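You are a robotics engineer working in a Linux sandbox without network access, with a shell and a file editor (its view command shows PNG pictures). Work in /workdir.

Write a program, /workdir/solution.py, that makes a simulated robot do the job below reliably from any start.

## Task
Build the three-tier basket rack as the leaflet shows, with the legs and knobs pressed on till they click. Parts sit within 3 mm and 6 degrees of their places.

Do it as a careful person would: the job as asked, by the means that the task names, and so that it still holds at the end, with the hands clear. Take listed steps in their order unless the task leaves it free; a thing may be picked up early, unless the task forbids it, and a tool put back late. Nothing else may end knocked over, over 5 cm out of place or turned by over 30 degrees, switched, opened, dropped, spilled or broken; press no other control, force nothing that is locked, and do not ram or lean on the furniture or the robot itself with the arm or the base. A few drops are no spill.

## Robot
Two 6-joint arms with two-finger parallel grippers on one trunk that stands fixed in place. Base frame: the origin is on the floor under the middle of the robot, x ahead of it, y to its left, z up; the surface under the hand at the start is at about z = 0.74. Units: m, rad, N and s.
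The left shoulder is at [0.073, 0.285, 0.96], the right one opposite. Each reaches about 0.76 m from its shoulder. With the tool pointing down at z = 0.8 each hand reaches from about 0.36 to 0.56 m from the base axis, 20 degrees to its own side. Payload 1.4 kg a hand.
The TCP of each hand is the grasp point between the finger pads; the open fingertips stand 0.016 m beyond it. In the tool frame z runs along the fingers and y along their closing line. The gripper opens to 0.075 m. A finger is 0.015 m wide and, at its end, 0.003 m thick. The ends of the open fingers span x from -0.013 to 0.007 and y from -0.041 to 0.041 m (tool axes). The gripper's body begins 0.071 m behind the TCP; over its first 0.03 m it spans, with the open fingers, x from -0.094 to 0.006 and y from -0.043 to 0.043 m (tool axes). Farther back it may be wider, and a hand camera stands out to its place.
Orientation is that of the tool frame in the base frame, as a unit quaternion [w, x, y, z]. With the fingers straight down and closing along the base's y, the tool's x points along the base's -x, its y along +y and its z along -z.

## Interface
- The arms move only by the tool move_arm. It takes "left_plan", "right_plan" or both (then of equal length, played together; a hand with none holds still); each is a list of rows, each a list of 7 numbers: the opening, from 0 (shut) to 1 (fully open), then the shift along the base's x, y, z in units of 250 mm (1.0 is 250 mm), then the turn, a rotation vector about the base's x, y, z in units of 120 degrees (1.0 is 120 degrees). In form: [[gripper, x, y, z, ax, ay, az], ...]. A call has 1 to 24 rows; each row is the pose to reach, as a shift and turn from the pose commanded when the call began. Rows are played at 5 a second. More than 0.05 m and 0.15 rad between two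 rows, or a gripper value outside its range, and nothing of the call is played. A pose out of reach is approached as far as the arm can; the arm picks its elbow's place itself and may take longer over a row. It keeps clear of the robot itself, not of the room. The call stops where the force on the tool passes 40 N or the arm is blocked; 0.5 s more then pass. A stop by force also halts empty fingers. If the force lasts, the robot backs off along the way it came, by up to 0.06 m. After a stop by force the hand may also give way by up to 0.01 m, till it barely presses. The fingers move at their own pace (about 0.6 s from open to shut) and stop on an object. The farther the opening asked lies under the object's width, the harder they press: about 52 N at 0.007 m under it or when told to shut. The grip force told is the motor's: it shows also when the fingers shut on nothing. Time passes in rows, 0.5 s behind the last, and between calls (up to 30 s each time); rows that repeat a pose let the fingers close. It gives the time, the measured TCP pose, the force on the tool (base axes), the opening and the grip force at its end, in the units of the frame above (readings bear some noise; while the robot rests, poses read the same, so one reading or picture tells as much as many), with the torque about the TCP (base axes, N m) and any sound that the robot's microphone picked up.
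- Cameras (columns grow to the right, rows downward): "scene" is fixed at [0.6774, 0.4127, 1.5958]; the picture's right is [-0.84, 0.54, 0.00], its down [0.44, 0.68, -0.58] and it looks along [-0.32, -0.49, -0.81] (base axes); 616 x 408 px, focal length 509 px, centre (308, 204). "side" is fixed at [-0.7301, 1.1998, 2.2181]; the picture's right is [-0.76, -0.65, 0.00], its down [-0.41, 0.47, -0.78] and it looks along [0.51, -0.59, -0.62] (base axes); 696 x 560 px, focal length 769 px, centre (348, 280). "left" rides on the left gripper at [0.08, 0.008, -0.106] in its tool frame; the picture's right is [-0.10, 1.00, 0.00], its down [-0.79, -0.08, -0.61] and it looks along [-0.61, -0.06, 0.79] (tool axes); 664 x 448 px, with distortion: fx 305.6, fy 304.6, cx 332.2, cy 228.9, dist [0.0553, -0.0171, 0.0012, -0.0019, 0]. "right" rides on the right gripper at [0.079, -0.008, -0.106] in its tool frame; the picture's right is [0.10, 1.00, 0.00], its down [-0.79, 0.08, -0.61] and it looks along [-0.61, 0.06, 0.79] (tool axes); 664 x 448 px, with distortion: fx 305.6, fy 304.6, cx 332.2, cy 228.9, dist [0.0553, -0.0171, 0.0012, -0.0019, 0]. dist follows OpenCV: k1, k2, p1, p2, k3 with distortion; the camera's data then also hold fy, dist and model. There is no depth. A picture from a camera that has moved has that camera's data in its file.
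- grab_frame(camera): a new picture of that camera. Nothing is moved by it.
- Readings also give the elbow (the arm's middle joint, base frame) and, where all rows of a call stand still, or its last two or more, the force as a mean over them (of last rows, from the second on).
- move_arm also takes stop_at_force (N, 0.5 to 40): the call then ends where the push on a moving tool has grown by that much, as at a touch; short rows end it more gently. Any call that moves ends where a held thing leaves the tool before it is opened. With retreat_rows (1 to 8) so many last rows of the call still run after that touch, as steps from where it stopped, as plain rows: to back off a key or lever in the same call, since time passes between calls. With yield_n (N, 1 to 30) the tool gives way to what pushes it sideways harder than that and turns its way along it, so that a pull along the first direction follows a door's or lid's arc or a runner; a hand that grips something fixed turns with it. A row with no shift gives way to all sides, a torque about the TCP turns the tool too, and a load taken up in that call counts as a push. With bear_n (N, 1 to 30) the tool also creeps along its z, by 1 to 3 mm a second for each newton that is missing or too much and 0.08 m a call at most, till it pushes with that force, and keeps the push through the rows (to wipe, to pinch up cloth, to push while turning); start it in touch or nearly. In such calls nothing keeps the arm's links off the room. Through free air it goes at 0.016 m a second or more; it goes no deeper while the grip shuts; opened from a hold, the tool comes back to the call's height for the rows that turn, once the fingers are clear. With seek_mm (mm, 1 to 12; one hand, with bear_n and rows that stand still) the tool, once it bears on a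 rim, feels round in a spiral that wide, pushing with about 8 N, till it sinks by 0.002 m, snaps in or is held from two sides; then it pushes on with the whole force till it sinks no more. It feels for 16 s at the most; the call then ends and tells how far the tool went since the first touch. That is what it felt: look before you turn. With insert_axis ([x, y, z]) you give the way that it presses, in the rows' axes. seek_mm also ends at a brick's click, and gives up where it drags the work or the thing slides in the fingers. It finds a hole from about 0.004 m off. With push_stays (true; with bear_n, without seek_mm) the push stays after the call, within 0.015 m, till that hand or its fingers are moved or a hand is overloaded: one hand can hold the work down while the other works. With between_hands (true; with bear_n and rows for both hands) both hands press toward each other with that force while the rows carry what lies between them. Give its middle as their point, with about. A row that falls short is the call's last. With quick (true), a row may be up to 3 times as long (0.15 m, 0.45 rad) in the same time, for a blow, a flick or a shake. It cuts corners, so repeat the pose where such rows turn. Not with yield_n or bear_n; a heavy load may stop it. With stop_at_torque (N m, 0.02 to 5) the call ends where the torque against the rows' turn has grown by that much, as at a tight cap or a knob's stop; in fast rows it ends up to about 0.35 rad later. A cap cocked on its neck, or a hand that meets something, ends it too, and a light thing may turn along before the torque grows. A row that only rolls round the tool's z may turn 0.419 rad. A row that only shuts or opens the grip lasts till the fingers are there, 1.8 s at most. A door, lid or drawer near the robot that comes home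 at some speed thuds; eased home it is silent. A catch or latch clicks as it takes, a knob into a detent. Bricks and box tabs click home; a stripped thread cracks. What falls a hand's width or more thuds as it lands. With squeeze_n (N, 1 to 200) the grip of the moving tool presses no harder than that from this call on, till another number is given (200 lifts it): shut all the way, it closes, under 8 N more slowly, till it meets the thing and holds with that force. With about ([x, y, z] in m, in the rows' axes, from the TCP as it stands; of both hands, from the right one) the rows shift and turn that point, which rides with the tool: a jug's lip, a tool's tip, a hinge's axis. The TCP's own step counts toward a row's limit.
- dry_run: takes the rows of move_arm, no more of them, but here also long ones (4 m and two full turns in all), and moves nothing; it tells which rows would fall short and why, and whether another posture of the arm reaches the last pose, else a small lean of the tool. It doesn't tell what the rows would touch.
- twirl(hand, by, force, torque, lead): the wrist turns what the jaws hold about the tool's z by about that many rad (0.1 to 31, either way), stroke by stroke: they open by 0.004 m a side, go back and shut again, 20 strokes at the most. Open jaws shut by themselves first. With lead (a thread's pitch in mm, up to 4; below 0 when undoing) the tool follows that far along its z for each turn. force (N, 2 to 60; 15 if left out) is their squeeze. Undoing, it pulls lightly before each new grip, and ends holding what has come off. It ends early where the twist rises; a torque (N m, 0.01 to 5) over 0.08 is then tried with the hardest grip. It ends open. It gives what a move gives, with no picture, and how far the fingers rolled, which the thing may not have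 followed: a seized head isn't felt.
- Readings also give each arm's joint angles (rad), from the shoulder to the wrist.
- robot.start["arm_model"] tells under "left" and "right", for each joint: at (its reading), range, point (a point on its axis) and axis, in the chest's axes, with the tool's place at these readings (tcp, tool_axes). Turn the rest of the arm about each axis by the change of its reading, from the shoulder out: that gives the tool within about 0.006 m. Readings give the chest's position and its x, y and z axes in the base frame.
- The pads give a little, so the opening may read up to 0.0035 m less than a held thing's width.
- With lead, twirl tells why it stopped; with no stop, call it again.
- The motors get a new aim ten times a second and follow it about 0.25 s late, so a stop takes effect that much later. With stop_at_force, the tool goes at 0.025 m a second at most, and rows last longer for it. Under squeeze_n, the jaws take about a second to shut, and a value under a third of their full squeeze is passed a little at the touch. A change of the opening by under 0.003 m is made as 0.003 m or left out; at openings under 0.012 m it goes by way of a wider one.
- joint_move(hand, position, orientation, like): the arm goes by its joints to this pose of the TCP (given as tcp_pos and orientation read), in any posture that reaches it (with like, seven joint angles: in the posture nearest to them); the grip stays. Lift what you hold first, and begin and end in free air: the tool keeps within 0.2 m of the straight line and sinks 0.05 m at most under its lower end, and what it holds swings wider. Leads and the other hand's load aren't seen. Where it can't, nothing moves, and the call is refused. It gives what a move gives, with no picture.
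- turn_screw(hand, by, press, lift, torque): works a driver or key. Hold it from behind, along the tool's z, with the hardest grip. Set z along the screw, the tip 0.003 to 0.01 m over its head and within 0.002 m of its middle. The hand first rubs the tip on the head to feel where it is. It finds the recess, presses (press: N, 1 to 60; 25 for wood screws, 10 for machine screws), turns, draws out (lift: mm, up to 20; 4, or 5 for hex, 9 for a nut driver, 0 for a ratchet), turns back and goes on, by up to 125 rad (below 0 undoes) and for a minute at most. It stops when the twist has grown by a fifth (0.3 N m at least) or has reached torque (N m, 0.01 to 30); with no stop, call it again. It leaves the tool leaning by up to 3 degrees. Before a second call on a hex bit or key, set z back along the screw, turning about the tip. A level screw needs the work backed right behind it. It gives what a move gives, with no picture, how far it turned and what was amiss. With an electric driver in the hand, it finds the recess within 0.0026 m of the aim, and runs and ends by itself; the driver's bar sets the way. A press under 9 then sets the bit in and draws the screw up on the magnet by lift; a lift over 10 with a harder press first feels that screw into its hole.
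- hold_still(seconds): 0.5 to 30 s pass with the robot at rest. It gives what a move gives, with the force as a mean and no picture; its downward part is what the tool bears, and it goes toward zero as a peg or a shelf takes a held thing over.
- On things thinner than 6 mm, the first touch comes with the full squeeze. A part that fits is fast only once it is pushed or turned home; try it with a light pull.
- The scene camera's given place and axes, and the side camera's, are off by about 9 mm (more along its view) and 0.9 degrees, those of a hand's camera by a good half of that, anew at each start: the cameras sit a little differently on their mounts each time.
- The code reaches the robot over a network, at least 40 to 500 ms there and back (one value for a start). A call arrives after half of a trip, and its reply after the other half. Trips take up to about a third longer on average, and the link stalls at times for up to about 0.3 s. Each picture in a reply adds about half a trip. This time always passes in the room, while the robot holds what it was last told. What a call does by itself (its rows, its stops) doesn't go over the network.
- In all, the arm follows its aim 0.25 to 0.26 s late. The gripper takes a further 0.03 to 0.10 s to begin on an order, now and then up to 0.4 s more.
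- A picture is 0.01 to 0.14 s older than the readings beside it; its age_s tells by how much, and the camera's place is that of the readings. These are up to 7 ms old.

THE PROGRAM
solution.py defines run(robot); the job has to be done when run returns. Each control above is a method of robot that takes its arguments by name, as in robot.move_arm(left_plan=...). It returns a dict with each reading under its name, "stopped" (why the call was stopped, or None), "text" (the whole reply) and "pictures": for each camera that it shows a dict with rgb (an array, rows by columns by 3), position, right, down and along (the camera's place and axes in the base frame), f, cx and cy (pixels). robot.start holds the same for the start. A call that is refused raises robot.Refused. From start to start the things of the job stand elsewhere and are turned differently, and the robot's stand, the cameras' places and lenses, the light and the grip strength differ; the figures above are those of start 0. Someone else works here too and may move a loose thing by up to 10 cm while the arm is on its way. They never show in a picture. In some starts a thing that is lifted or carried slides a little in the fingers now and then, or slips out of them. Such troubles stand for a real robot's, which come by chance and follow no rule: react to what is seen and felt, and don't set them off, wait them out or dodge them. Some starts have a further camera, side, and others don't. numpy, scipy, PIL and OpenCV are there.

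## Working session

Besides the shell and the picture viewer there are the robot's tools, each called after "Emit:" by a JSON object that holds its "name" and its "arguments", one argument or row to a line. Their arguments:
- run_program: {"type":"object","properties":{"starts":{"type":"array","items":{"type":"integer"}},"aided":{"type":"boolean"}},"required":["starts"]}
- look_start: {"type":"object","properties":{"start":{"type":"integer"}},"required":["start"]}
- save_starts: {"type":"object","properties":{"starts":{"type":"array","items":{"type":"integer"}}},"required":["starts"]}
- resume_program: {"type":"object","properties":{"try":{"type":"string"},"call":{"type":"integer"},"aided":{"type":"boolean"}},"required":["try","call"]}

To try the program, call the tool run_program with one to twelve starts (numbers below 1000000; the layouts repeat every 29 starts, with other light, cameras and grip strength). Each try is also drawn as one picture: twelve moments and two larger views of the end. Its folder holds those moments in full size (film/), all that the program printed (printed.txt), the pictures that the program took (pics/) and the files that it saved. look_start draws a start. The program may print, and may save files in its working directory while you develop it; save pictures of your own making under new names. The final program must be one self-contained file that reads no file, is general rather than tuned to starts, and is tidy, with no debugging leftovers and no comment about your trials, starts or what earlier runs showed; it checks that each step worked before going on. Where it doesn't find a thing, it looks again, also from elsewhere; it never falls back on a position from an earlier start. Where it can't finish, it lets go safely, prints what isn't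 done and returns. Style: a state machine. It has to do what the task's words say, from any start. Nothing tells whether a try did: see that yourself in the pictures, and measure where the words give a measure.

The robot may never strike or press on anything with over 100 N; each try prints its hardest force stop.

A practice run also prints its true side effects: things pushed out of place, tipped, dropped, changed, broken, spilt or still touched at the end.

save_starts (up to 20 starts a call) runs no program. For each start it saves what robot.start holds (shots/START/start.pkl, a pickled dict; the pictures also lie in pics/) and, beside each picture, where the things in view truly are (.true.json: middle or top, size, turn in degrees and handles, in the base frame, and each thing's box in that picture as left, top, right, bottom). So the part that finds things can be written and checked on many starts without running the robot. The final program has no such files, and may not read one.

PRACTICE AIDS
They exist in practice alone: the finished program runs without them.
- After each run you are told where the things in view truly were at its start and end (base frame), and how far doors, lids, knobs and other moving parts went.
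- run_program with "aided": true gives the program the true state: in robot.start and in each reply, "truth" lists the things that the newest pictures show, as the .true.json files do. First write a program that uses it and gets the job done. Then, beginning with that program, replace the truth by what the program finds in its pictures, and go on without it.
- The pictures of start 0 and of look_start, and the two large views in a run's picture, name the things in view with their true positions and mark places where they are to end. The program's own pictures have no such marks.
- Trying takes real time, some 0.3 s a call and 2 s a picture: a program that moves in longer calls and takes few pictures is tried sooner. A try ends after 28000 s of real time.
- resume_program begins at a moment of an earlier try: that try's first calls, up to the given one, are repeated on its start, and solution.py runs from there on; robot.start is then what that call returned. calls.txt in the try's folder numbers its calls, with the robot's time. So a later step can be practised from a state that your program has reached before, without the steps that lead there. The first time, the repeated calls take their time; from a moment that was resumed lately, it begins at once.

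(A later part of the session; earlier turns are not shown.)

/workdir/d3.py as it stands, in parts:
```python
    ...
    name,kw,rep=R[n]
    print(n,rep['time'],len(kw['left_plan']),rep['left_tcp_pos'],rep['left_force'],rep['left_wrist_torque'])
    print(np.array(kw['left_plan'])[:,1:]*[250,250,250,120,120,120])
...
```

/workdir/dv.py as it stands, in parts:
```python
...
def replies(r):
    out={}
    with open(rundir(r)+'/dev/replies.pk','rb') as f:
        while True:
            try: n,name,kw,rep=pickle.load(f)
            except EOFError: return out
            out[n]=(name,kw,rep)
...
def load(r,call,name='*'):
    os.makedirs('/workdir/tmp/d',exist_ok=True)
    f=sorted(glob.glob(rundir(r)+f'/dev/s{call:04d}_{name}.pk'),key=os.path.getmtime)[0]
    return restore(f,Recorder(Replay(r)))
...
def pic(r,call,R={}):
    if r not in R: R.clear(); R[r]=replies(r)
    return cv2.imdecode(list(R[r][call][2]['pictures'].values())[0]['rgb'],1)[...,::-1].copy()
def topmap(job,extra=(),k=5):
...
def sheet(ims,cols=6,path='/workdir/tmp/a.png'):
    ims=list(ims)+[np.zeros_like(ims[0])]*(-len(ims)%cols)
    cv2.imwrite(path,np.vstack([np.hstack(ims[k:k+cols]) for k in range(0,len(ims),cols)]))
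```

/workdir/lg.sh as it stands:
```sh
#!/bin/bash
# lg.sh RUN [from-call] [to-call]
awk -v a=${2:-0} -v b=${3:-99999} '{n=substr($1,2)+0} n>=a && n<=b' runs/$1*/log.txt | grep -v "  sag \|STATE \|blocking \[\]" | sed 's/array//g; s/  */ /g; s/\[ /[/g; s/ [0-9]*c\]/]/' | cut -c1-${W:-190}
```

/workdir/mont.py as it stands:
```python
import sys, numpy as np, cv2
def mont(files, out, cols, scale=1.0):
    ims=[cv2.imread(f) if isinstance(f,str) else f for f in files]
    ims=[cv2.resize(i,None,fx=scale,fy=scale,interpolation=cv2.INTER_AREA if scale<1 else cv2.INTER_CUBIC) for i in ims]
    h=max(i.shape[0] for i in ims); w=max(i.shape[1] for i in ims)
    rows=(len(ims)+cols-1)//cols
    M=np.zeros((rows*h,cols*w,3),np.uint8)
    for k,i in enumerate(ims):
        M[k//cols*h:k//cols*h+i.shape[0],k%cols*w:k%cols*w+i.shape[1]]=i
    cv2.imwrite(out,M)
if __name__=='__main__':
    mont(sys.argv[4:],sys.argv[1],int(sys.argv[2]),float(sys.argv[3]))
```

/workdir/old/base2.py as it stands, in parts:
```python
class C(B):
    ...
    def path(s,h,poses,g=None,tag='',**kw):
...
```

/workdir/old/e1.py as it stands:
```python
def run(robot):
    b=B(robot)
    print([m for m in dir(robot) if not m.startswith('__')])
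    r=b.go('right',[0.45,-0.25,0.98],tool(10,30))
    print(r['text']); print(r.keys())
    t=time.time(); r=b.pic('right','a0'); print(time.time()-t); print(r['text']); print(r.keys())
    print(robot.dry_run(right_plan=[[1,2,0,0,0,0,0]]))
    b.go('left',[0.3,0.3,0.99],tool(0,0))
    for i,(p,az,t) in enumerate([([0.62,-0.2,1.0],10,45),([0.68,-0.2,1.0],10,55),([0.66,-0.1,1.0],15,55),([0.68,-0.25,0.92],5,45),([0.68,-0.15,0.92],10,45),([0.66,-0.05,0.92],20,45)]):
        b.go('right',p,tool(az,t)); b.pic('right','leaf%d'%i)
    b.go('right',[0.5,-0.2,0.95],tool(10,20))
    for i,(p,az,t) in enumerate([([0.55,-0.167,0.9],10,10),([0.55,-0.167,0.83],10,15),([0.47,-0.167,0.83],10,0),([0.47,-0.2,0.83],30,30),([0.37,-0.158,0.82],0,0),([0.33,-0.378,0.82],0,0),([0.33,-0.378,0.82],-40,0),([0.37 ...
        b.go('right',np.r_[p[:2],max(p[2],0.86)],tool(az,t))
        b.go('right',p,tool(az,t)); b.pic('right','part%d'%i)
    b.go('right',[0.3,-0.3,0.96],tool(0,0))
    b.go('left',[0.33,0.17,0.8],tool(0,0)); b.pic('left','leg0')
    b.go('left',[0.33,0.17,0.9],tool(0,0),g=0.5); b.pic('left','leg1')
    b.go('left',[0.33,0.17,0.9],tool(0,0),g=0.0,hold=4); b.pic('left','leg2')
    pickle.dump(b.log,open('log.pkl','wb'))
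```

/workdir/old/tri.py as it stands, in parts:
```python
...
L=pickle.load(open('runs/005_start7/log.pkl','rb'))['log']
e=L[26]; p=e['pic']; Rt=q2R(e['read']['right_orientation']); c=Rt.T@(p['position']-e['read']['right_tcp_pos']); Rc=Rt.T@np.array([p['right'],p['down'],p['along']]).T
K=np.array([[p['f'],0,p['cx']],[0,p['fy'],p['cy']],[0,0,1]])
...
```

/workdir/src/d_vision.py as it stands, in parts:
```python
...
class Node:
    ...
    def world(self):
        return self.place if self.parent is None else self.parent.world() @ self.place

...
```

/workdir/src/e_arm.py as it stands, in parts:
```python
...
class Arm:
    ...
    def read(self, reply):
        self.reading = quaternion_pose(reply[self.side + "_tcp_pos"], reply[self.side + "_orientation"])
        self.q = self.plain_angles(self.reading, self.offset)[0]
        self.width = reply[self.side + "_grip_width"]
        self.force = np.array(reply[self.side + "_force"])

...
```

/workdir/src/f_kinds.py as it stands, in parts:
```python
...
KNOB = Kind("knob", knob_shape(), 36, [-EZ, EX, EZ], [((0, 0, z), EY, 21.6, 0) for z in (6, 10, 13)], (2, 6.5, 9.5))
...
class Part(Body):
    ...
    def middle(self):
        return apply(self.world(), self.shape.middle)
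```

View /workdir/runs/024_start30/film.png

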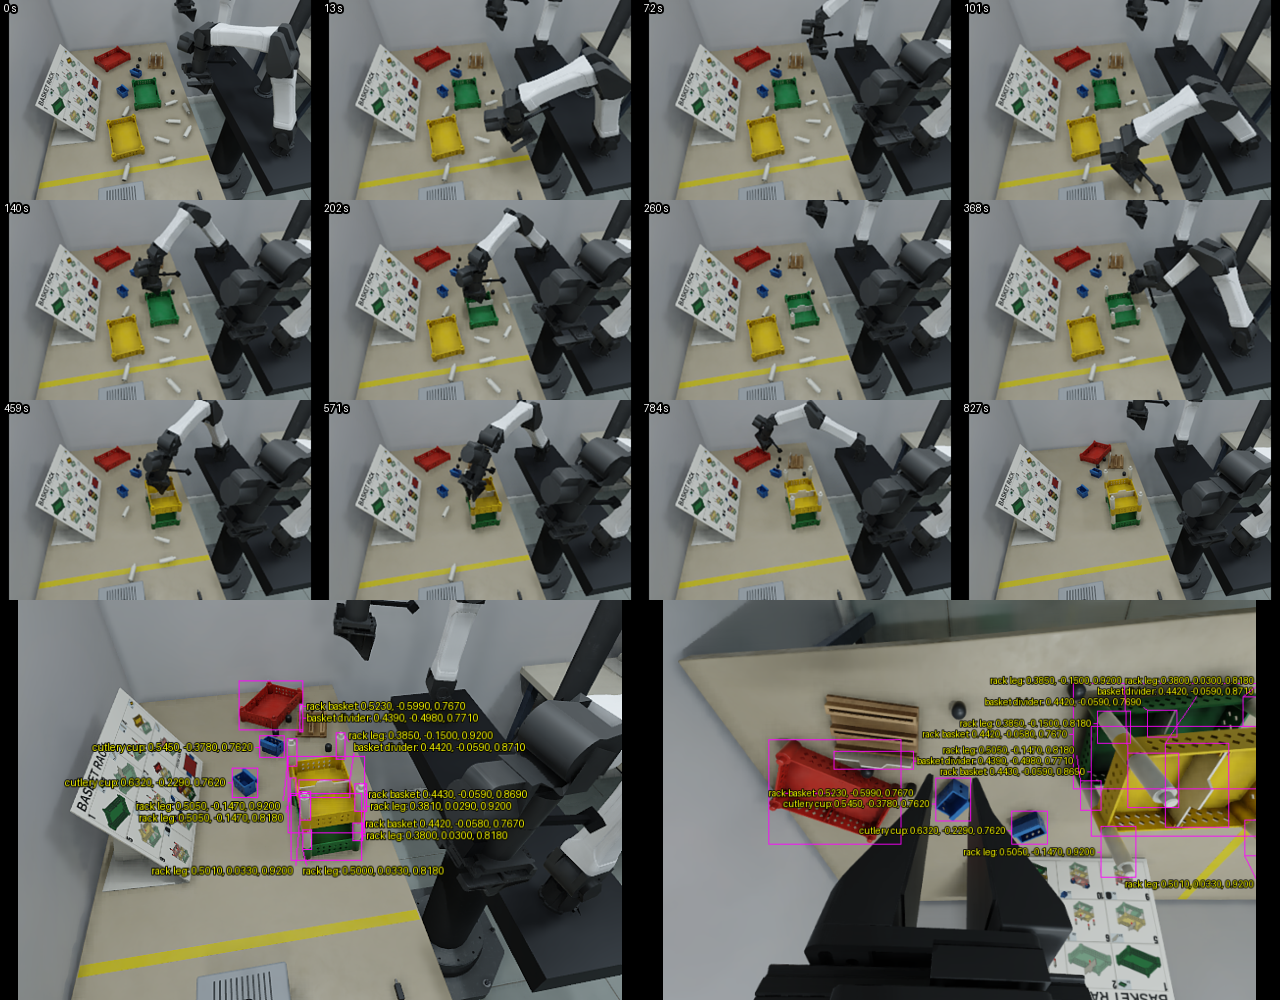

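```bash
cd /workdir; W=220 ./lg.sh 024_start30 300 320; W=220 ./lg.sh 024_start30 369 388; sed -n 1,209p src/e_arm.py
```

```text
[300 627s] rack shown 0.29 score 0.86 edges 0.90 [([0.46, 0.09, 0. , 0. , -0. , 0.18]), ([-0.11, -0.02, -0.28, -0.02, 0.04, 0. ]), ([-0. , 0.01, 0.03, 0.02, 0. , 0. ])]
[300 627s] seen [-0.86 0.29 1.42 -0.32 -0.2 -0. ]
[301 630s] TEXT heard: snap
[301 630s] pressed 19 1 [-0.92 1.04 -0.04 0.01 -0.04 -0. ]
[303 633s] PLAN RAKE knob [598. 404.] l c3.8 at[604. 405. 756.] tilt38 roll-87 pull60 beyond15
[307 644s] TEXT stops so far: 1, the hardest at 40 N | stopped in row 14 (left hand): the force on the tool passed its limit at 40 N (the readings are from after the stop); the commanded pose is now the measured one
[308 646s] TEXT stops so far: 1, the hardest at 40 N
[308 646s] PRINT the left arm was stopped: stopped in row 14 (left hand): the force on the tool passed its limit at 40 N (the readings are from after the stop); the commanded pose is now the measured one
[308 646s] PLAN RAKE knob [598. 404.] l c4.2 at[598. 404. 756.] tilt50 roll94 pull60 beyond11
[309 647s] TEXT stops so far: 1, the hardest at 40 N
[310 651s] TEXT stops so far: 1, the hardest at 40 N
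[311 653s] TEXT stops so far: 2, the hardest at 40 N | stopped in row 10 (left hand): the force on the tool passed its limit at 40 N (the readings are from after the stop); the commanded pose is now the measured one
[312 656s] TEXT stops so far: 2, the hardest at 40 N
[312 656s] PRINT the left arm was stopped: stopped in row 10 (left hand): the force on the tool passed its limit at 40 N (the readings are from after the stop); the commanded pose is now the measured one
[312 656s] PLAN RAKE knob [598. 404.] l c4.8 at[605. 405. 755.] tilt59 roll-69 pull60 beyond19
[313 657s] TEXT stops so far: 2, the hardest at 40 N
[314 661s] TEXT stops so far: 3, the hardest at 40 N | stopped in row 18 (left hand): the force on the tool passed its limit at 40 N (the readings are from after the stop); the commanded pose is now the measured one
[315 663s] TEXT stops so far: 3, the hardest at 40 N
[315 663s] PRINT the left arm was stopped: stopped in row 18 (left hand): the force on the tool passed its limit at 40 N (the readings are from after the stop); the commanded pose is now the measured one
[315 663s] PLAN RAKE knob [598. 404.] l c5.2 at[598. 404. 756.] tilt50 roll94 pull60 beyond11
[316 664s] TEXT stops so far: 3, the hardest at 40 N
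[317 668s] TEXT stops so far: 4, the hardest at 40 N | stopped in row 18 (left hand): the force on the tool passed its limit at 40 N (the readings are from after the stop); the commanded pose is now the measured one
[318 671s] TEXT stops so far: 4, the hardest at 40 N
[318 671s] PRINT the left arm was stopped: stopped in row 18 (left hand): the force on the tool passed its limit at 40 N (the readings are from after the stop); the commanded pose is now the measured one
[318 671s] PLAN RAKE knob [598. 404.] l c5.3 at[604. 405. 756.] tilt38 roll-87 pull60 beyond15
[319 672s] TEXT stops so far: 4, the hardest at 40 N
[320 675s] TEXT stops so far: 4, the hardest at 40 N
[369 776s] TEXT stops so far: 8, the hardest at 51 N
[369 776s] PLAN red basket r c0.8 at[602. -611. 771.] tilt36 -> SEAT r c0.7 at[443. -152. 973.] tilt36 grasp [93. -4. 31.] [0. 0.59 -0.81]
[370 779s] TEXT stops so far: 8, the hardest at 51 N
[371 784s] TEXT stops so far: 8, the hardest at 51 N
[372 784s] focus basket shown 0.74 score 0.91 edges 0.88 [-0.06 -0.19 0. -0. -0. -0.17] [0. 0. -1.91 0.37 0.21 0. ]
[372 784s] restance [-0.21 0.04 0. 0. -0. -0.17]
[373 787s] TEXT stops so far: 8, the hardest at 51 N
[373 787s] at grasp [1.53 -0.45 -2.8 0.16 1.02 0.22]
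[374 788s] TEXT stops so far: 8, the hardest at 51 N
[374 788s] closed 2.5 3.0
[375 790s] TEXT stops so far: 8, the hardest at 51 N
[376 790s] held basket shown 0.45 score 0.93 edges 0.93 [-1.7 -0.02 0.6 0.02 0.06 -0.06]
[377 791s] TEXT stops so far: 8, the hardest at 51 N
[378 792s] TEXT stops so far: 8, the hardest at 51 N
[379 794s] TEXT stops so far: 8, the hardest at 51 N
[380 794s] held basket shown 0.45 score 0.93 edges 0.92 [0.01 0.04 -0.07 0.16 -0.01 0. ]
[381 794s] peek 79
[382 800s] TEXT stops so far: 9, the hardest at 51 N | stopped in row 24 (right hand): the arm was blocked; the commanded pose is now the measured one
[384 800s] PRINT a move was refused: row 1 steps farther than a row can; nothing moved
[384 800s] PLAN red basket r c0.0 at[470. -711. 769.] tilt61 -> SEAT r c1.4 at[443. -152. 970.] tilt35 grasp [93. -3. 27.] [-0. 0.58 -0.82]
[385 801s] TEXT stops so far: 9, the hardest at 51 N
[386 801s] PRINT a move was refused: row 1 steps farther than a row can; nothing moved
[386 801s] PLAN red basket r c0.0 at[471. -711. 769.] tilt61 -> SEAT r c2.4 at[443. -152. 970.] tilt35 grasp [93. -3. 27.] [-0. 0.58 -0.82]
[387 802s] TEXT stops so far: 9, the hardest at 51 N
[388 802s] PRINT a move was refused: row 1 steps farther than a row can; nothing moved
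[388 802s] aside basket 10.161710835525412
[388 802s] PLAN red basket r c0.0 at[471. -711. 769.] tilt61 -> spot r c0.7 at[411. 129. 767.] tilt35 grasp [93. -3. 27.] [-0. 0.58 -0.82]


# ---------------------------------------------------------------- the arms

OPEN = 0.075
# What parts the true tool from the motors' readings: six joint offsets, the sag of two wrist joints, the shift and
# lean of the arm's foot, and the shift of the TCP. These are the values expected before anything has been seen.
FAULT_MEAN = np.array([0, 6, 0, 0, 0, 0, 10, 4.5, 0, 0, 0, 0, -14, 0, 0, 0]) * 1e-3
FAULT_SPREAD = np.array([5, 7, 5, 40, 22, 30, 3, 2, 8, 4, 3, 4, 5, 1, 0.5, 1]) * 1e-3
JOINT_PLAY = np.array([2.2, 0.8, 0.8, 1.2, 1.0, 0.8]) * 1e-3
STIFFNESS = np.array([80.0, 80.0, 80.0, 10.0, 10.0, 10.0])
FRICTION = np.array([4, 14, 9, 11, 7, 6]) * 1e-3
SAG = np.array([0, 4, -3, 5.5, 0, 0]) * 1e-3


def hand_balls():
    """Balls (x, y, z, radius, side) that fill the gripper; those with a side ride on that finger."""
    balls = []
    for z, step in ((13.2, 3.5), (9, 4.5), (4, 6), (-2, 7), (-10, 8), (-20, 10), (-32, 13), (-46, 17), (-60, 22)):
        back, front, inner, outer = (np.interp(z, FINGER[:, 0], FINGER[:, k]) for k in range(1, 5))
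        radius = max((outer - inner) / 2, 1.6) + max(0.0, -z - 15) * 0.06
        for x in np.linspace(back + radius * 0.7, front - radius * 0.7, round((front - back - radius) / step) + 1):
            balls += [(x, side * (inner + radius), z, radius, side) for side in (-1, 1)]
    balls += [(x, y, -84, 23, 0) for x in (-80, -56, -32, -8) for y in (-29, 0, 29)]
    balls += [(-44, 0, z, 42, 0) for z in (-110, -140, -175)]
    balls += [(-80, 0, -112, 25, 0), (82, 0, -110, 28, 0), (50, 0, -116, 16, 0), (28, 0, -118, 16, 0), (6, 0, -120, 16, 0)]
    return np.array(balls) * [MM, MM, MM, MM, 1]


HAND = hand_balls()
LINK_RADII = np.array([52, 52, 52, 48, 48, 48, 50, 60, 54, 54]) * MM
NO_LOAD = np.zeros((0, 3))


def gripper_balls(tools, opening):
    """Centres of the gripper's balls for an array of tool poses."""
    centres = HAND[:, :3] + np.multiply.outer(np.multiply.outer(opening, HAND[:, 4]) / 2, EY)
    return centres @ np.swapaxes(tools[..., :3, :3], -1, -2) + tools[..., None, :3, 3]


class Arm:
    """One arm. Its angles are azimuth, three pitches, swing and roll: R = Rz Ry Ry Ry Rx Rz."""

    def __init__(self, side, start):
        self.side = side
        model, real = start["arm_model"][side], [0, 1, 3, 4, 5, 6]
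        chest = np.array(start["chest position"])
        point, axis = np.array(model["point"])[real] + chest, unit(np.array(model["axis"], float)[real])
        tool = pose(np.array(model["tcp"]) + chest, Rotation.from_matrix(np.array(model["tool_axes"]).T).as_matrix())
        hub = point[5] + axis[5] * ((point[4] - point[5]) @ axis[5])
        self.foot = np.append(point[0, :2], point[1, 2])
        self.lengths = np.linalg.norm(np.diff([self.foot, point[1], point[2], point[3], hub], axis=0), axis=1)
        self.offset = tool[:3, :3].T @ (tool[:3, 3] - hub)
        self.faults = FAULT_MEAN.copy()
        at = self.plain_angles(tool, self.offset)[0]
        signs = np.sign((self.jacobian(at)[3:].T * axis).sum(1))
        spans = np.array(model["range"])[real] - np.array(model["at"])[real][:, None]
        self.limits = np.sort(at[:, None] + signs[:, None] * spans, axis=1)
        self.read(start)
        self.aim = self.q.copy()
        self.opening = self.width
        self.trim, self.sag = np.eye(4), SAG
        self.adrift = False
        self.node = Node(self.tool(self.q))
        self.pinch = Node(np.eye(4), self.node)
        self.mount = self.held = self.grasp = self.other = None
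        out = np.sign(self.foot[1])
        self.parking = self.solve(pose((0.29, out * 0.34, 1.07), turns(out * 0.17, 2) @ turns(2.95, 1)))[0]

    def read(self, reply):
        self.reading = quaternion_pose(reply[self.side + "_tcp_pos"], reply[self.side + "_orientation"])
        self.q = self.plain_angles(self.reading, self.offset)[0]
        self.width = reply[self.side + "_grip_width"]
        self.force = np.array(reply[self.side + "_force"])

    def plain_frames(self, q, offset):
        """Shoulder, elbow, wrist and hub points, the wrist's axes and the tool's pose, for an array of angles."""
        out = np.stack([np.cos(q[..., 0]), np.sin(q[..., 0]), np.zeros_like(q[..., 0])], -1)
        points = [self.foot + self.lengths[0] * out]
        pitches = np.cumsum(q[..., 1:4], -1)
        for k in range(3):
            pitch = pitches[..., k, None]
            points.append(points[-1] + self.lengths[k + 1] * (np.sin(pitch) * out + np.cos(pitch) * EZ))
        wrist = turns(q[..., 0], 2) @ turns(pitches[..., 2], 1)
        axes = wrist @ turns(q[..., 4], 0) @ turns(q[..., 5], 2)
        return points, wrist, poses(points[-1] + axes @ offset, axes)

    def plain_angles(self, tools, offset):
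        """Angles for an array of tool poses, and how far the elbow could still stretch."""
        hub = tools[..., :3, 3] - tools[..., :3, :3] @ offset - self.foot
        azimuth = np.arctan2(hub[..., 1], hub[..., 0])
        m = turns(-azimuth, 2) @ tools[..., :3, :3]
        pitch = np.arctan2(m[..., 0, 2], m[..., 2, 2]) % (2 * math.pi)
        near, upper, fore, link = self.lengths
        x = np.hypot(hub[..., 0], hub[..., 1]) - near - link * np.sin(pitch)
        z = hub[..., 2] - link * np.cos(pitch)
        elbow = np.arccos(np.clip((x * x + z * z - upper ** 2 - fore ** 2) / (2 * upper * fore), -1, 1))
        shoulder = np.arctan2(x, z) - np.arctan2(fore * np.sin(elbow), upper + fore * np.cos(elbow))
        return np.stack([azimuth, shoulder, elbow, pitch - shoulder - elbow, -np.arcsin(np.clip(m[..., 1, 2], -1, 1)),
                         np.arctan2(m[..., 1, 0], m[..., 1, 1])], -1), upper + fore - np.hypot(x, z)

    def commanded(self, q):
        return self.plain_frames(q, self.offset)[2]

    def bend(self, q):
        """How far the links stand from what the motors read."""
        pitch = q[..., 1:4].sum(-1)
        bend = np.zeros(q.shape) + self.faults[:6]
        bend[..., 3] += self.faults[6] * np.sin(pitch)
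        bend[..., 4] += self.faults[7] * np.sin(q[..., 4]) * np.cos(pitch)
        return bend

    def stand(self):
        lean = rot(np.append(self.faults[11:13], 0))
        return pose(self.foot + self.faults[8:11] - lean @ self.foot, lean)

    def tool(self, q):
        """Where the tool truly is at these motor angles."""
        return self.stand() @ self.plain_frames(q + self.bend(q), self.offset + self.faults[13:])[2]

    def solve(self, tools):
        """Motor angles for an array of true tool poses, and their least distance from a limit."""
        q, stretch = self.plain_angles(inv(self.stand()) @ tools, self.offset + self.faults[13:])
        q = q - self.bend(q)
        return q, np.minimum(np.minimum(self.slack(q), stretch * 25), 1.3 - np.abs(q[..., 4]))

    def jacobian(self, q, point=None):
        points, wrist, tool = self.plain_frames(q, self.offset)
        axes = np.stack([np.zeros_like(points[0]) + EZ] + [wrist[..., 1]] * 3 + [wrist[..., 0], tool[..., :3, 2]], -2)
        origins = np.stack([np.zeros_like(points[0]) + self.foot] + points + points[-1:], -2)
        levers = (tool[..., :3, 3] if point is None else point)[..., None, :] - origins
        return np.swapaxes(np.concatenate([cross(axes, levers), axes], -1), -1, -2)

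    def pushing(self, q, point, force):
        """How far beyond these angles the motors must aim for the arm to push with a force at a point."""
        return force @ self.jacobian(q, point)[..., :3, :] / STIFFNESS

    def friction(self, q):
        """How far beyond a joint its motor must aim before it moves; the shoulder's grows with the reach."""
        reach = np.linalg.norm((self.plain_frames(q, self.offset)[0][3] - self.foot)[:2])
        return FRICTION + [0, 0.03 * (reach - 0.33), 0, 0, 0, 0]

    def slack(self, q):
        return np.minimum(q - self.limits[:, 0], self.limits[:, 1] - q).min(-1)

    def balls(self, q, opening, load=NO_LOAD):
        """Centres and radii of the balls that fill the arm and its load (points in tool axes) for an array of angles."""
        (shoulder, elbow, wrist, hub), axes, tool = self.plain_frames(q + self.bend(q), self.offset + self.faults[13:])
        links = [hub - 0.05 * axes[..., 0], wrist - 0.025 * axes[..., 0]]
        links += [wrist + (elbow - wrist) * f for f in (0, 0.2, 0.4, 0.6, 0.8, 1)]
        links += [elbow + (shoulder - elbow) * f for f in (0.25, 0.5)]
        carried = load @ np.swapaxes(tool[..., :3, :3], -1, -2) + tool[..., None, :3, 3]
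        centres = np.concatenate([gripper_balls(tool, opening), np.stack(links, -2), carried], -2)
        return apply(self.stand(), centres), np.concatenate([HAND[:, 3], LINK_RADII, np.zeros(len(load))])

    def load(self):
        return apply(self.pinch.place @ self.held.place, self.held.kind.skin) if self.held else NO_LOAD

    def update(self):
        self.node.place = self.trim @ self.tool(self.q)

    def angles(self, tool):
        """Motor angles for a tool pose near the place that the camera last looked at."""
        return self.solve(inv(self.trim) @ tool)[0]

    def fingers(self):
        return [Body(FINGERS[side], "black", pose(side * self.width / 2 * EY), self.node) for side in (-1, 1)]

    def gripper(self):
        return self.fingers() + [Body(PALM, "black", np.eye(4), self.node)]


def calibrate(arms, sightings):
    """Fit the arms' faults to sightings (arm, angles, thing, its pose in the tool's axes, covariance there) of things
    that stand still on the bench. Returns the things' poses."""
    things = list(dict.fromkeys(s[2] for s in sightings))
    size = len(FAULT_MEAN)
    x = np.concatenate([arm.faults for arm in arms] + [np.zeros(3 * len(things))])
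    roots = []
    for arm, q, thing, seen, covariance in sightings:
        world = arm.tool(q) @ seen
        k = size * len(arms) + 3 * things.index(thing)
        x[k:k + 3] = world[0, 3], world[1, 3], yaw_of(world)
        turn = np.kron(np.eye(2), arm.tool(q)[:3, :3])
        play = arm.jacobian(q, world[:3, 3]) * JOINT_PLAY
        floor = np.diag([0.3 * MM] * 3 + [0.1 * DEG] * 3) ** 2
        roots.append(np.linalg.inv(np.linalg.cholesky(3 * turn @ covariance @ turn.T + play @ play.T + floor)))

    def errors(x):
        for k, arm in enumerate(arms):
            arm.faults = x[size * k:size * (k + 1)]
        flats = x[size * len(arms):].reshape(-1, 3)
        places = {thing: flat_pose(f[0], f[1], TABLE, f[2]) for thing, f in zip(things, flats)}
        misses = [gap(arm.tool(q) @ seen, places[thing]) for arm, q, thing, seen, _ in sightings]
        for miss in misses:
            miss[5] = wrap(miss[5], math.pi)
        misses = [root @ miss for root, miss in zip(roots, misses)]
        return np.concatenate(misses + [(arm.faults - FAULT_MEAN) / FAULT_SPREAD for arm in arms]), places

    slopes = None
    for k, scale in enumerate((1e3, 30, 15, 8, 5, 4, 4)):
        e = errors(x)[0]
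        if k in (0, 2):
            slopes = np.array([(errors(x + 1e-6 * d)[0] - e) / 1e-6 for d in np.eye(len(x))]).T
        weights = np.ones(len(e))
        n = 6 * len(sightings)
        weights[:n] = np.repeat(1 / (1 + (e[:n].reshape(-1, 6) ** 2).sum(1) / scale ** 2), 6)
        x = x - np.linalg.solve(slopes.T @ (slopes * weights[:, None]), slopes.T @ (weights * e))
    return errors(x)[1]
```

```bash
cd /workdir; cat > tmp/t.py <<'E'
exec(open('dv.py').read())
R=replies('024_start30')
for n in range(370,390):
    if n in R:
        name,kw,rep=R[n]
        plan=kw.get('right_plan') or kw.get('left_plan') or []
        print(n,name,list(kw),len(plan),np.array(plan[-1][1:4])*250 if plan else '',np.array(rep.get('right_tcp_pos',[0]))*1e3,rep.get('right_joint angles'),rep.get('stopped'),rep.get('right_force'))
    else: print(n,'refused')
print(R[377][2]['text'])
E
python3 tmp/t.py
```

```text
370 move_arm ['left_plan'] 12 [-56.54 271.1  136.04] [ 290.  -339.8 1068. ] [-0.168, -0.089, 0.0, 1.538, 1.508, 1.576, 0.0] None [0.2, 0.5, 0.5]
371 move_arm ['right_plan'] 21 [ 300.72 -255.91 -257.9 ] [ 592.1 -594.7  808.5] [-0.457, 1.129, 0.0, 0.855, 0.56, 1.85, 0.401] None [0.4, -0.7, -0.1]
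372 grab_frame ['camera'] 0  [0.] None None None
373 move_arm ['right_plan'] 12 [ 15.03 -22.38 -34.  ] [ 605.7 -617.4  776. ] [-0.48, 1.344, 0.0, 0.562, 0.628, 1.848, 0.386] None [-9.6, 4.1, -0.8]
374 move_arm ['right_plan'] 2 [0. 0. 0.] [ 606.7 -617.8  776.1] [-0.48, 1.347, 0.0, 0.557, 0.628, 1.848, 0.387] None [2.6, -1.5, 0.1]
375 move_arm ['right_plan'] 3 [ 5.26 -1.83 32.22] [ 601.5 -614.1  791.4] [-0.476, 1.431, 0.0, 0.309, 0.841, 1.854, 0.387] None [-1.5, -0.1, -0.6]
376 grab_frame ['camera'] 0  [0.] None None None
377 move_arm ['left_plan'] 2 [ 0.33 -1.85  0.  ] [ 601.2 -614.   790.3] [-0.476, 1.443, 0.0, 0.288, 0.853, 1.854, 0.387] None [-3.1, 0.5, -0.1]
378 move_arm ['right_plan'] 24 [-164.67  473.06  200.69] [ 604.5 -616.8  800. ] [-0.478, 1.403, 0.0, 0.339, 0.815, 1.852, 0.38] None [-3.6, 1.8, -0.9]
379 move_arm ['right_plan'] 8 [-0.14 -1.87  4.48] [ 605.8 -619.7  812.1] [-0.489, 1.36, 0.0, 0.386, 0.791, 1.827, 0.374] None [-5.7, 3.3, -0.1]
380 grab_frame ['camera'] 0  [0.] None None None
381 grab_frame ['camera'] 0  [0.] None None None
382 move_arm ['right_plan'] 24 [-236.61  -42.2  -164.7 ] [ 469.1 -717.4  781.2] [-0.885, 0.925, 0.0, 1.721, -0.565, 1.189, -0.236] stopped in row 24 (right hand): the arm was blocked; the commanded pose is now the measured one [0.6, 0.3, 3.0]
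383 refused
384 refused
385 move_arm ['left_plan'] 2 [0. 0. 0.] [ 469.3 -717.6  781.2] [-0.885, 0.925, 0.0, 1.719, -0.564, 1.192, -0.237] None [-0.8, 2.9, 2.0]
386 refused
387 move_arm ['left_plan'] 2 [0. 0. 0.] [ 469.2 -717.6  781.2] [-0.885, 0.925, 0.0, 1.719, -0.564, 1.192, -0.237] None [-0.9, 1.7, 1.4]
388 refused
389 move_arm ['left_plan'] 2 [0. 0. 0.] [ 469.2 -717.6  781.2] [-0.885, 0.925, 0.0, 1.719, -0.562, 1.192, -0.237] None [-0.6, 2.6, 1.8]
time: 790.8
left_tcp_pos: [0.2845, 0.3413, 1.0526]
left_orientation: [0.084, -0.072, 0.994, -0.015]
left_force: [-2.3, -0.4, -2.1]
left_wrist_torque: [-0.03, 0.0, -0.02]
left_grip_width: 0.0356
left_finger_force: 0.1
left_joint angles: [-0.208, -0.108, 0.0, 1.62, 1.466, 1.52, -0.059]
left_elbow: [0.0519, 0.298, 1.222]
right_tcp_pos: [0.6012, -0.614, 0.7903]
right_orientation: [0.266, 0.434, 0.848, -0.147]
right_force: [-3.1, 0.5, -0.1]
right_wrist_torque: [-0.03, 0.05, -0.03]
right_grip_width: 0.0024
right_finger_force: 51.2
right_joint angles: [-0.476, 1.443, 0.0, 0.288, 0.853, 1.854, 0.387]
right_elbow: [0.31, -0.4289, 0.9941]
left joints allow a turn about the tool's z of: [2.094, -2.269]
chest position: [0.0, -0.0001, 0.9599]
chest axes: [[1.0, 0.0, 0.0], [0.0, 1.0, 0.0], [0.0, 0.0, 1.0]]
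stops so far: 8, the hardest at 51 N
```

```bash
cd /workdir; cat > tmp/t.py <<'E'
exec(open('dv.py').read())
R=replies('024_start30')
print(R[378][2]['text']); print({k:v for k,v in R[378][2].items() if k not in('text',) and not k.startswith(('left','right','chest'))})
print(np.array(R[378][1]['right_plan'])[:6,1:]*([250]*3+[120]*3))
print(np.array(R[375][1]['right_plan'])[:6,1:]*([250]*3+[120]*3))
print([l for l in R[379][2]['text'].split('\n') if not re.match(r'(left|right)_',l)])
print([l for l in R[375][2]['text'].split('\n') if not re.match(r'(left|right)_',l)])
job,_=load('024_start30',369)
a=job.rig.arms[1]; print(a.limits, a.lengths)
E
python3 tmp/t.py; grep -l "short" runs/02*/log.txt | head
```

```text
time: 791.6
left_tcp_pos: [0.2845, 0.3411, 1.0527]
left_orientation: [0.084, -0.071, 0.994, -0.015]
left_force: [-1.7, -0.3, -0.8]
left_wrist_torque: [-0.02, -0.02, -0.03]
left_grip_width: 0.0356
left_finger_force: 0.0
left_joint angles: [-0.208, -0.108, 0.0, 1.62, 1.466, 1.52, -0.059]
left_elbow: [0.0519, 0.298, 1.222]
right_tcp_pos: [0.6045, -0.6168, 0.8]
right_orientation: [0.278, 0.431, 0.845, -0.148]
right_force: [-3.6, 1.8, -0.9]
right_wrist_torque: [-0.09, -0.04, -0.06]
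right_grip_width: 0.0024
right_finger_force: 51.1
right_joint angles: [-0.478, 1.403, 0.0, 0.339, 0.815, 1.852, 0.38]
right_elbow: [0.309, -0.429, 1.004]
right hand out of reach, approached as far as the arm can: row 1 (row 1: the arm is stretched; short by 0.007 m and 0.052 rad)
right joints allow a turn about the tool's z of: [1.571, 0.0]
chest position: [0.0, -0.0001, 0.9599]
chest axes: [[1.0, 0.0, 0.0], [0.0, 1.0, 0.0], [0.0, 0.0, 1.0]]
stops so far: 8, the hardest at 51 N
{'stopped': None, 'time': 791.6, 'stops so far': '8, the hardest at 51 N', 'pictures': {}}
[[ -8.79   5.42  -3.62   1.49   3.39   0.04]
 [-12.48   8.07  14.93   1.58   3.58   0.01]
 [-18.66  12.19  41.39   1.58   3.59  -0.02]
 [-27.08  17.3   66.97   1.57   3.6   -0.05]
 [-15.95  52.44  83.34   1.71   3.53   4.3 ]
 [ -8.75  86.16  99.44   1.64   3.39   7.83]]
[[ 5.53 -2.3  18.89 -0.3  -0.14  0.08]
 [ 5.4  -2.06 25.56 -0.3  -0.14  0.07]
 [ 5.26 -1.83 32.22 -0.3  -0.15  0.07]]
['time: 793.7', "right joints allow a turn about the tool's z of: [1.571, 0.0]", 'chest position: [0.0, -0.0001, 0.9599]', 'chest axes: [[1.0, 0.0, 0.0], [0.0, 1.0, 0.0], [0.0, 0.0, 1.0]]', 'stops so far: 8, the hardest at 51 N']
['time: 789.5', "right joints allow a turn about the tool's z of: [1.571, 0.0]", 'chest position: [0.0, -0.0001, 0.9599]', 'chest axes: [[1.0, 0.0, 0.0], [0.0, 1.0, 0.0], [0.0, 0.0, 1.0]]', 'stops so far: 8, the hardest at 51 N']
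[[-2.58  3.02]
 [-1.54  2.06]
 [-0.21  2.81]
 [-1.3   1.78]
 [-1.54  1.54]
 [-2.06  2.06]] [0.02 0.26 0.25 0.07]
```

```bash
cd /workdir; cat > tmp/t.py <<'E'
exec(open('dv.py').read())
import collections
C=collections.Counter()
for d in sorted(glob.glob('runs/02[234]*')):
    R=replies(os.path.basename(d))
    for n,(name,kw,rep) in R.items():
        if name=='move_arm':
            for l in rep['text'].split('\n'):
                if l.startswith(('left ','right ')) and 'joints allow' not in l: print(d[5:],n,l[:170])
job,_=load('024_start30',303)
print([(p.middle()[:2]*1e3//1,round(p.credits,2)) for p in job.world.parts if p.kind is KNOB])
cv2.imwrite('tmp/b.png',topmap(job))
R=replies('024_start30')
fs=[n for n in R if R[n][0]=='grab_frame' and R[n][1]['camera']=='left'][:8]
print(fs)
sheet([cv2.resize(pic('024_start30',n),(498,336)) for n in fs[:6]],3)
E
python3 tmp/t.py
```

```text
024_start30 337 left hand out of reach, approached as far as the arm can: row 11 (row 11: joint 4 at its end (1 is at the shoulder); short by 0.006 m and 0.07 rad)
024_start30 378 right hand out of reach, approached as far as the arm can: row 1 (row 1: the arm is stretched; short by 0.007 m and 0.052 rad)
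024_start43 206 left hand out of reach, approached as far as the arm can: row 4 (row 4: joint 4 at its end (1 is at the shoulder); short by 0.006 m and 0.0 rad)
[(array([ 356., -185.]), np.float64(1.75)), (array([ 522., -463.]), np.float64(1.87)), (array([ 502., -538.]), np.float64(1.14)), (array([ 371., -354.]), np.float64(0.49)), (array([598., 404.]), np.float64(0.23))]
[7, 9, 11, 13, 15, 30, 35, 40]
```

View /workdir/tmp/a.png

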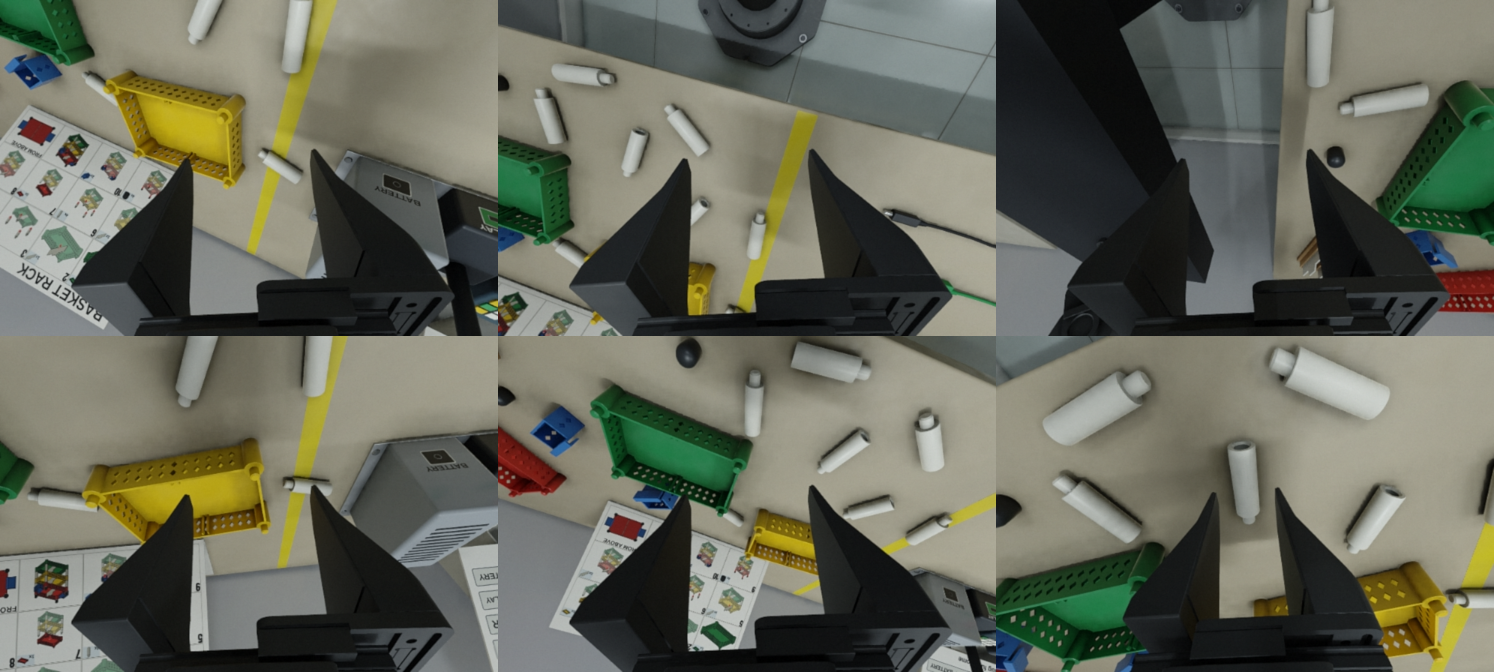

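View /workdir/tmp/b.png

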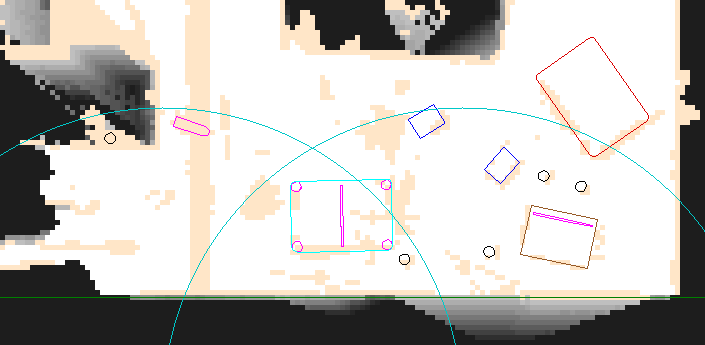

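```bash
cd /workdir; grep -n "PLAN\|PRINT\|site" runs/024_start33/log.txt | cut -c1-190 | tail -28 | head -14; echo; W=200 ./lg.sh 024_start43 | grep "PLAN\|PRINT\|site" | head -40 | tail -26
```

```text
253:[217 506s 45c] PLAN black knob r c2.1 at[610. -48. 758.] tilt45 ->  spot r c1.1 at[270.  37. 758.] tilt45 grasp [-9.  0. 18.] [ 0.71  0.   -0.71]
265:[230 536s 47c] PLAN white leg l c1.2 at[430. 151. 759.] tilt36 ->  SEAT l c1.0 at[527.  20. 937.] tilt54 grasp [-10.   0.  54.] [ 0.81  0.   -0.59]
287:[247 580s 48c] PLAN white leg l c0.6 at[451. 301. 760.] tilt0 -> pass l c0.2 at[342. 143. 834.] tilt34 r c0.8 at[326. 117. 840.] tilt60 -> SEAT r c0.2 at[ 505. -164.  934.] tilt18 grasp 
320:[278 651s 52c] PLAN white leg l c1.0 at[367.  52. 760.] tilt10 -> pass l c0.3 at[343. -52. 864.] tilt57 r c0.6 at[327. -86. 887.] tilt59 -> SEAT r c0.2 at[ 386. -145.  933.] tilt18 grasp
347:[307 719s 54c] PLAN white leg r c0.9 at[ 342. -109.  760.] tilt10 -> pass r c0.6 at[ 328. -200.  930.] tilt44 l c0.4 at[ 319. -171.  942.] tilt56 -> SEAT l c0.3 at[416.  35. 934.] tilt18
374:[334 786s 57c] PLAN red basket r c0.6 at[ 602. -490.  771.] tilt27 ->  SEAT r c0.6 at[ 443. -157.  974.] tilt27 grasp [93. -4. 31.] [ 0.    0.45 -0.89]
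398:[356 831s 60c] PLAN white divider r c0.7 at[ 278. -440.  783.] tilt36 ->  SEAT r c0.5 at[460. -65. 984.] tilt36 grasp [-4.  0. 35.] [ 0.59  0.   -0.81]
424:[374 871s 61c] PLAN black knob r c0.7 at[ 489. -263.  760.] tilt27 ->  SEAT r c0.6 at[ 502. -166. 1005.] tilt27 grasp [-7.  0. 20.] [ 0.45  0.   -0.89]
450:[392 912s 63c] PLAN black knob l c1.2 at[273.  54. 758.] tilt45 ->  SEAT l c0.9 at[ 531.   18. 1003.] tilt45 grasp [-9.  0. 18.] [ 0.71  0.   -0.71]
480:[413 960s 65c] PLAN black knob l c0.7 at[ 282. -167.  760.] tilt27 ->  SEAT l c0.7 at[ 413.   38. 1005.] tilt27 grasp [-7.  0. 20.] [ 0.45  0.   -0.89]
507:[431 1000s 66c] PLAN black knob r c1.2 at[615. -98. 761.] tilt36 ->  spot r c1.0 at[ 428. -384.  761.] tilt36 grasp [ 3.  0. 21.] [-0.59  0.   -0.81]
510:[435 1011s 67c] PRINT there is no room to grip the knob that way
513:[435 1011s 67c] PRINT there is no way to bring a black knob to its place
519:[438 1022s 68c] PRINT there is no way to bring a black knob to its place

[229 581s] PLAN white leg l c1.1 at[390. 298. 760.] tilt27 -> SEAT l c1.3 at[362. -113. 803.] tilt63 grasp [-11. 0. 21.] [0.89 0. -0.45]
[250 631s] PLAN black knob r c0.6 at[527. -45. 761.] tilt18 -> spot r c0.6 at[476. -331. 761.] tilt18 grasp [-5. 0. 21.] [0.31 0. -0.95]
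[293 744s] PLAN RAKE leg [717. -210.] r c3.6 at[741. -207. 757.] tilt41 roll94 pull60 beyond33
[303 772s] PLAN yellow basket l c0.5 at[623. 298. 771.] tilt27 -> SEAT l c0.6 at[423. 61. 872.] tilt27 grasp [93. 3. 31.] [0. -0.45 -0.89]
[327 819s] PLAN white divider r c0.4 at[446. -537. 784.] tilt18 -> SEAT r c0.3 at[426. -33. 883.] tilt18 grasp [2. 0. 36.] [-0.31 0. -0.95]
[349 864s] PLAN white leg l c1.0 at[490. 258. 760.] tilt27 -> SEAT l c1.2 at[478. 62. 927.] tilt63 grasp [-11. 0. 43.] [0.89 0. -0.45]
[352 874s] PRINT there is no room to grip the leg that way
[352 874s] PLAN white leg l c1.8 at[493. 243. 760.] tilt27 -> SEAT l c1.2 at[478. 62. 916.] tilt63 grasp [-11. 0. 32.] [0.89 0. -0.45]
[361 896s] PRINT the leg has slid in the fingers
[361 896s] PLAN white leg l c0.0 at[468. 51. 949.] tilt64 -> spot l c0.7 at[404. 281. 759.] tilt26 grasp [-10. 0. 46.] [0.9 0. -0.43]
[369 912s] PLAN white leg l c1.0 at[399. 269. 760.] tilt27 -> SEAT l c1.3 at[482. -116. 936.] tilt63 grasp [-11. 0. 52.] [0.89 0. -0.45]
[375 927s] PRINT the leg has slipped out of the left hand
[397 989s] PLAN white leg l c1.0 at[400. 112. 760.] tilt10 -> pass l c0.2 at[456. 157. 843.] tilt69 r c0.5 at[463. 132. 882.] tilt36 -> SEAT r c0.6 at[482. 53. 937.] tilt36 grasp [-11. 0. 8.] [1. 0. 0
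[426 1060s] PLAN white leg r c0.9 at[403. -186. 760.] tilt10 -> spot r c0.6 at[532. -310. 760.] tilt0 grasp [-11. 0. 16.] [1. 0. 0.]
[439 1088s] PLAN white leg r c1.2 at[540. -346. 760.] tilt27 -> SEAT r c1.4 at[478. -123. 936.] tilt63 grasp [-11. 0. 52.] [0.89 0. -0.45]
[459 1132s] PLAN white leg r c1.4 at[652. -211. 757.] tilt36 -> pass r c0.1 at[366. 178. 835.] tilt71 l c0.7 at[388. 207. 851.] tilt39 -> SEAT l c0.3 at[366. -124. 933.] tilt27 grasp [-8. 0. 11.] [0.8
[488 1201s] PRINT no white leg can be found
[508 1262s] PRINT no white leg can be found
[530 1333s] PRINT no white leg can be found
[547 1378s] PRINT no white leg can be found
[573 1456s] PRINT no white leg can be found
[596 1523s] PRINT no white leg can be found
[617 1584s] PRINT no white leg can be found
[637 1638s] PRINT no white leg can be found
[658 1697s] PRINT no white leg can be found
[681 1758s] PRINT no white leg can be found
```

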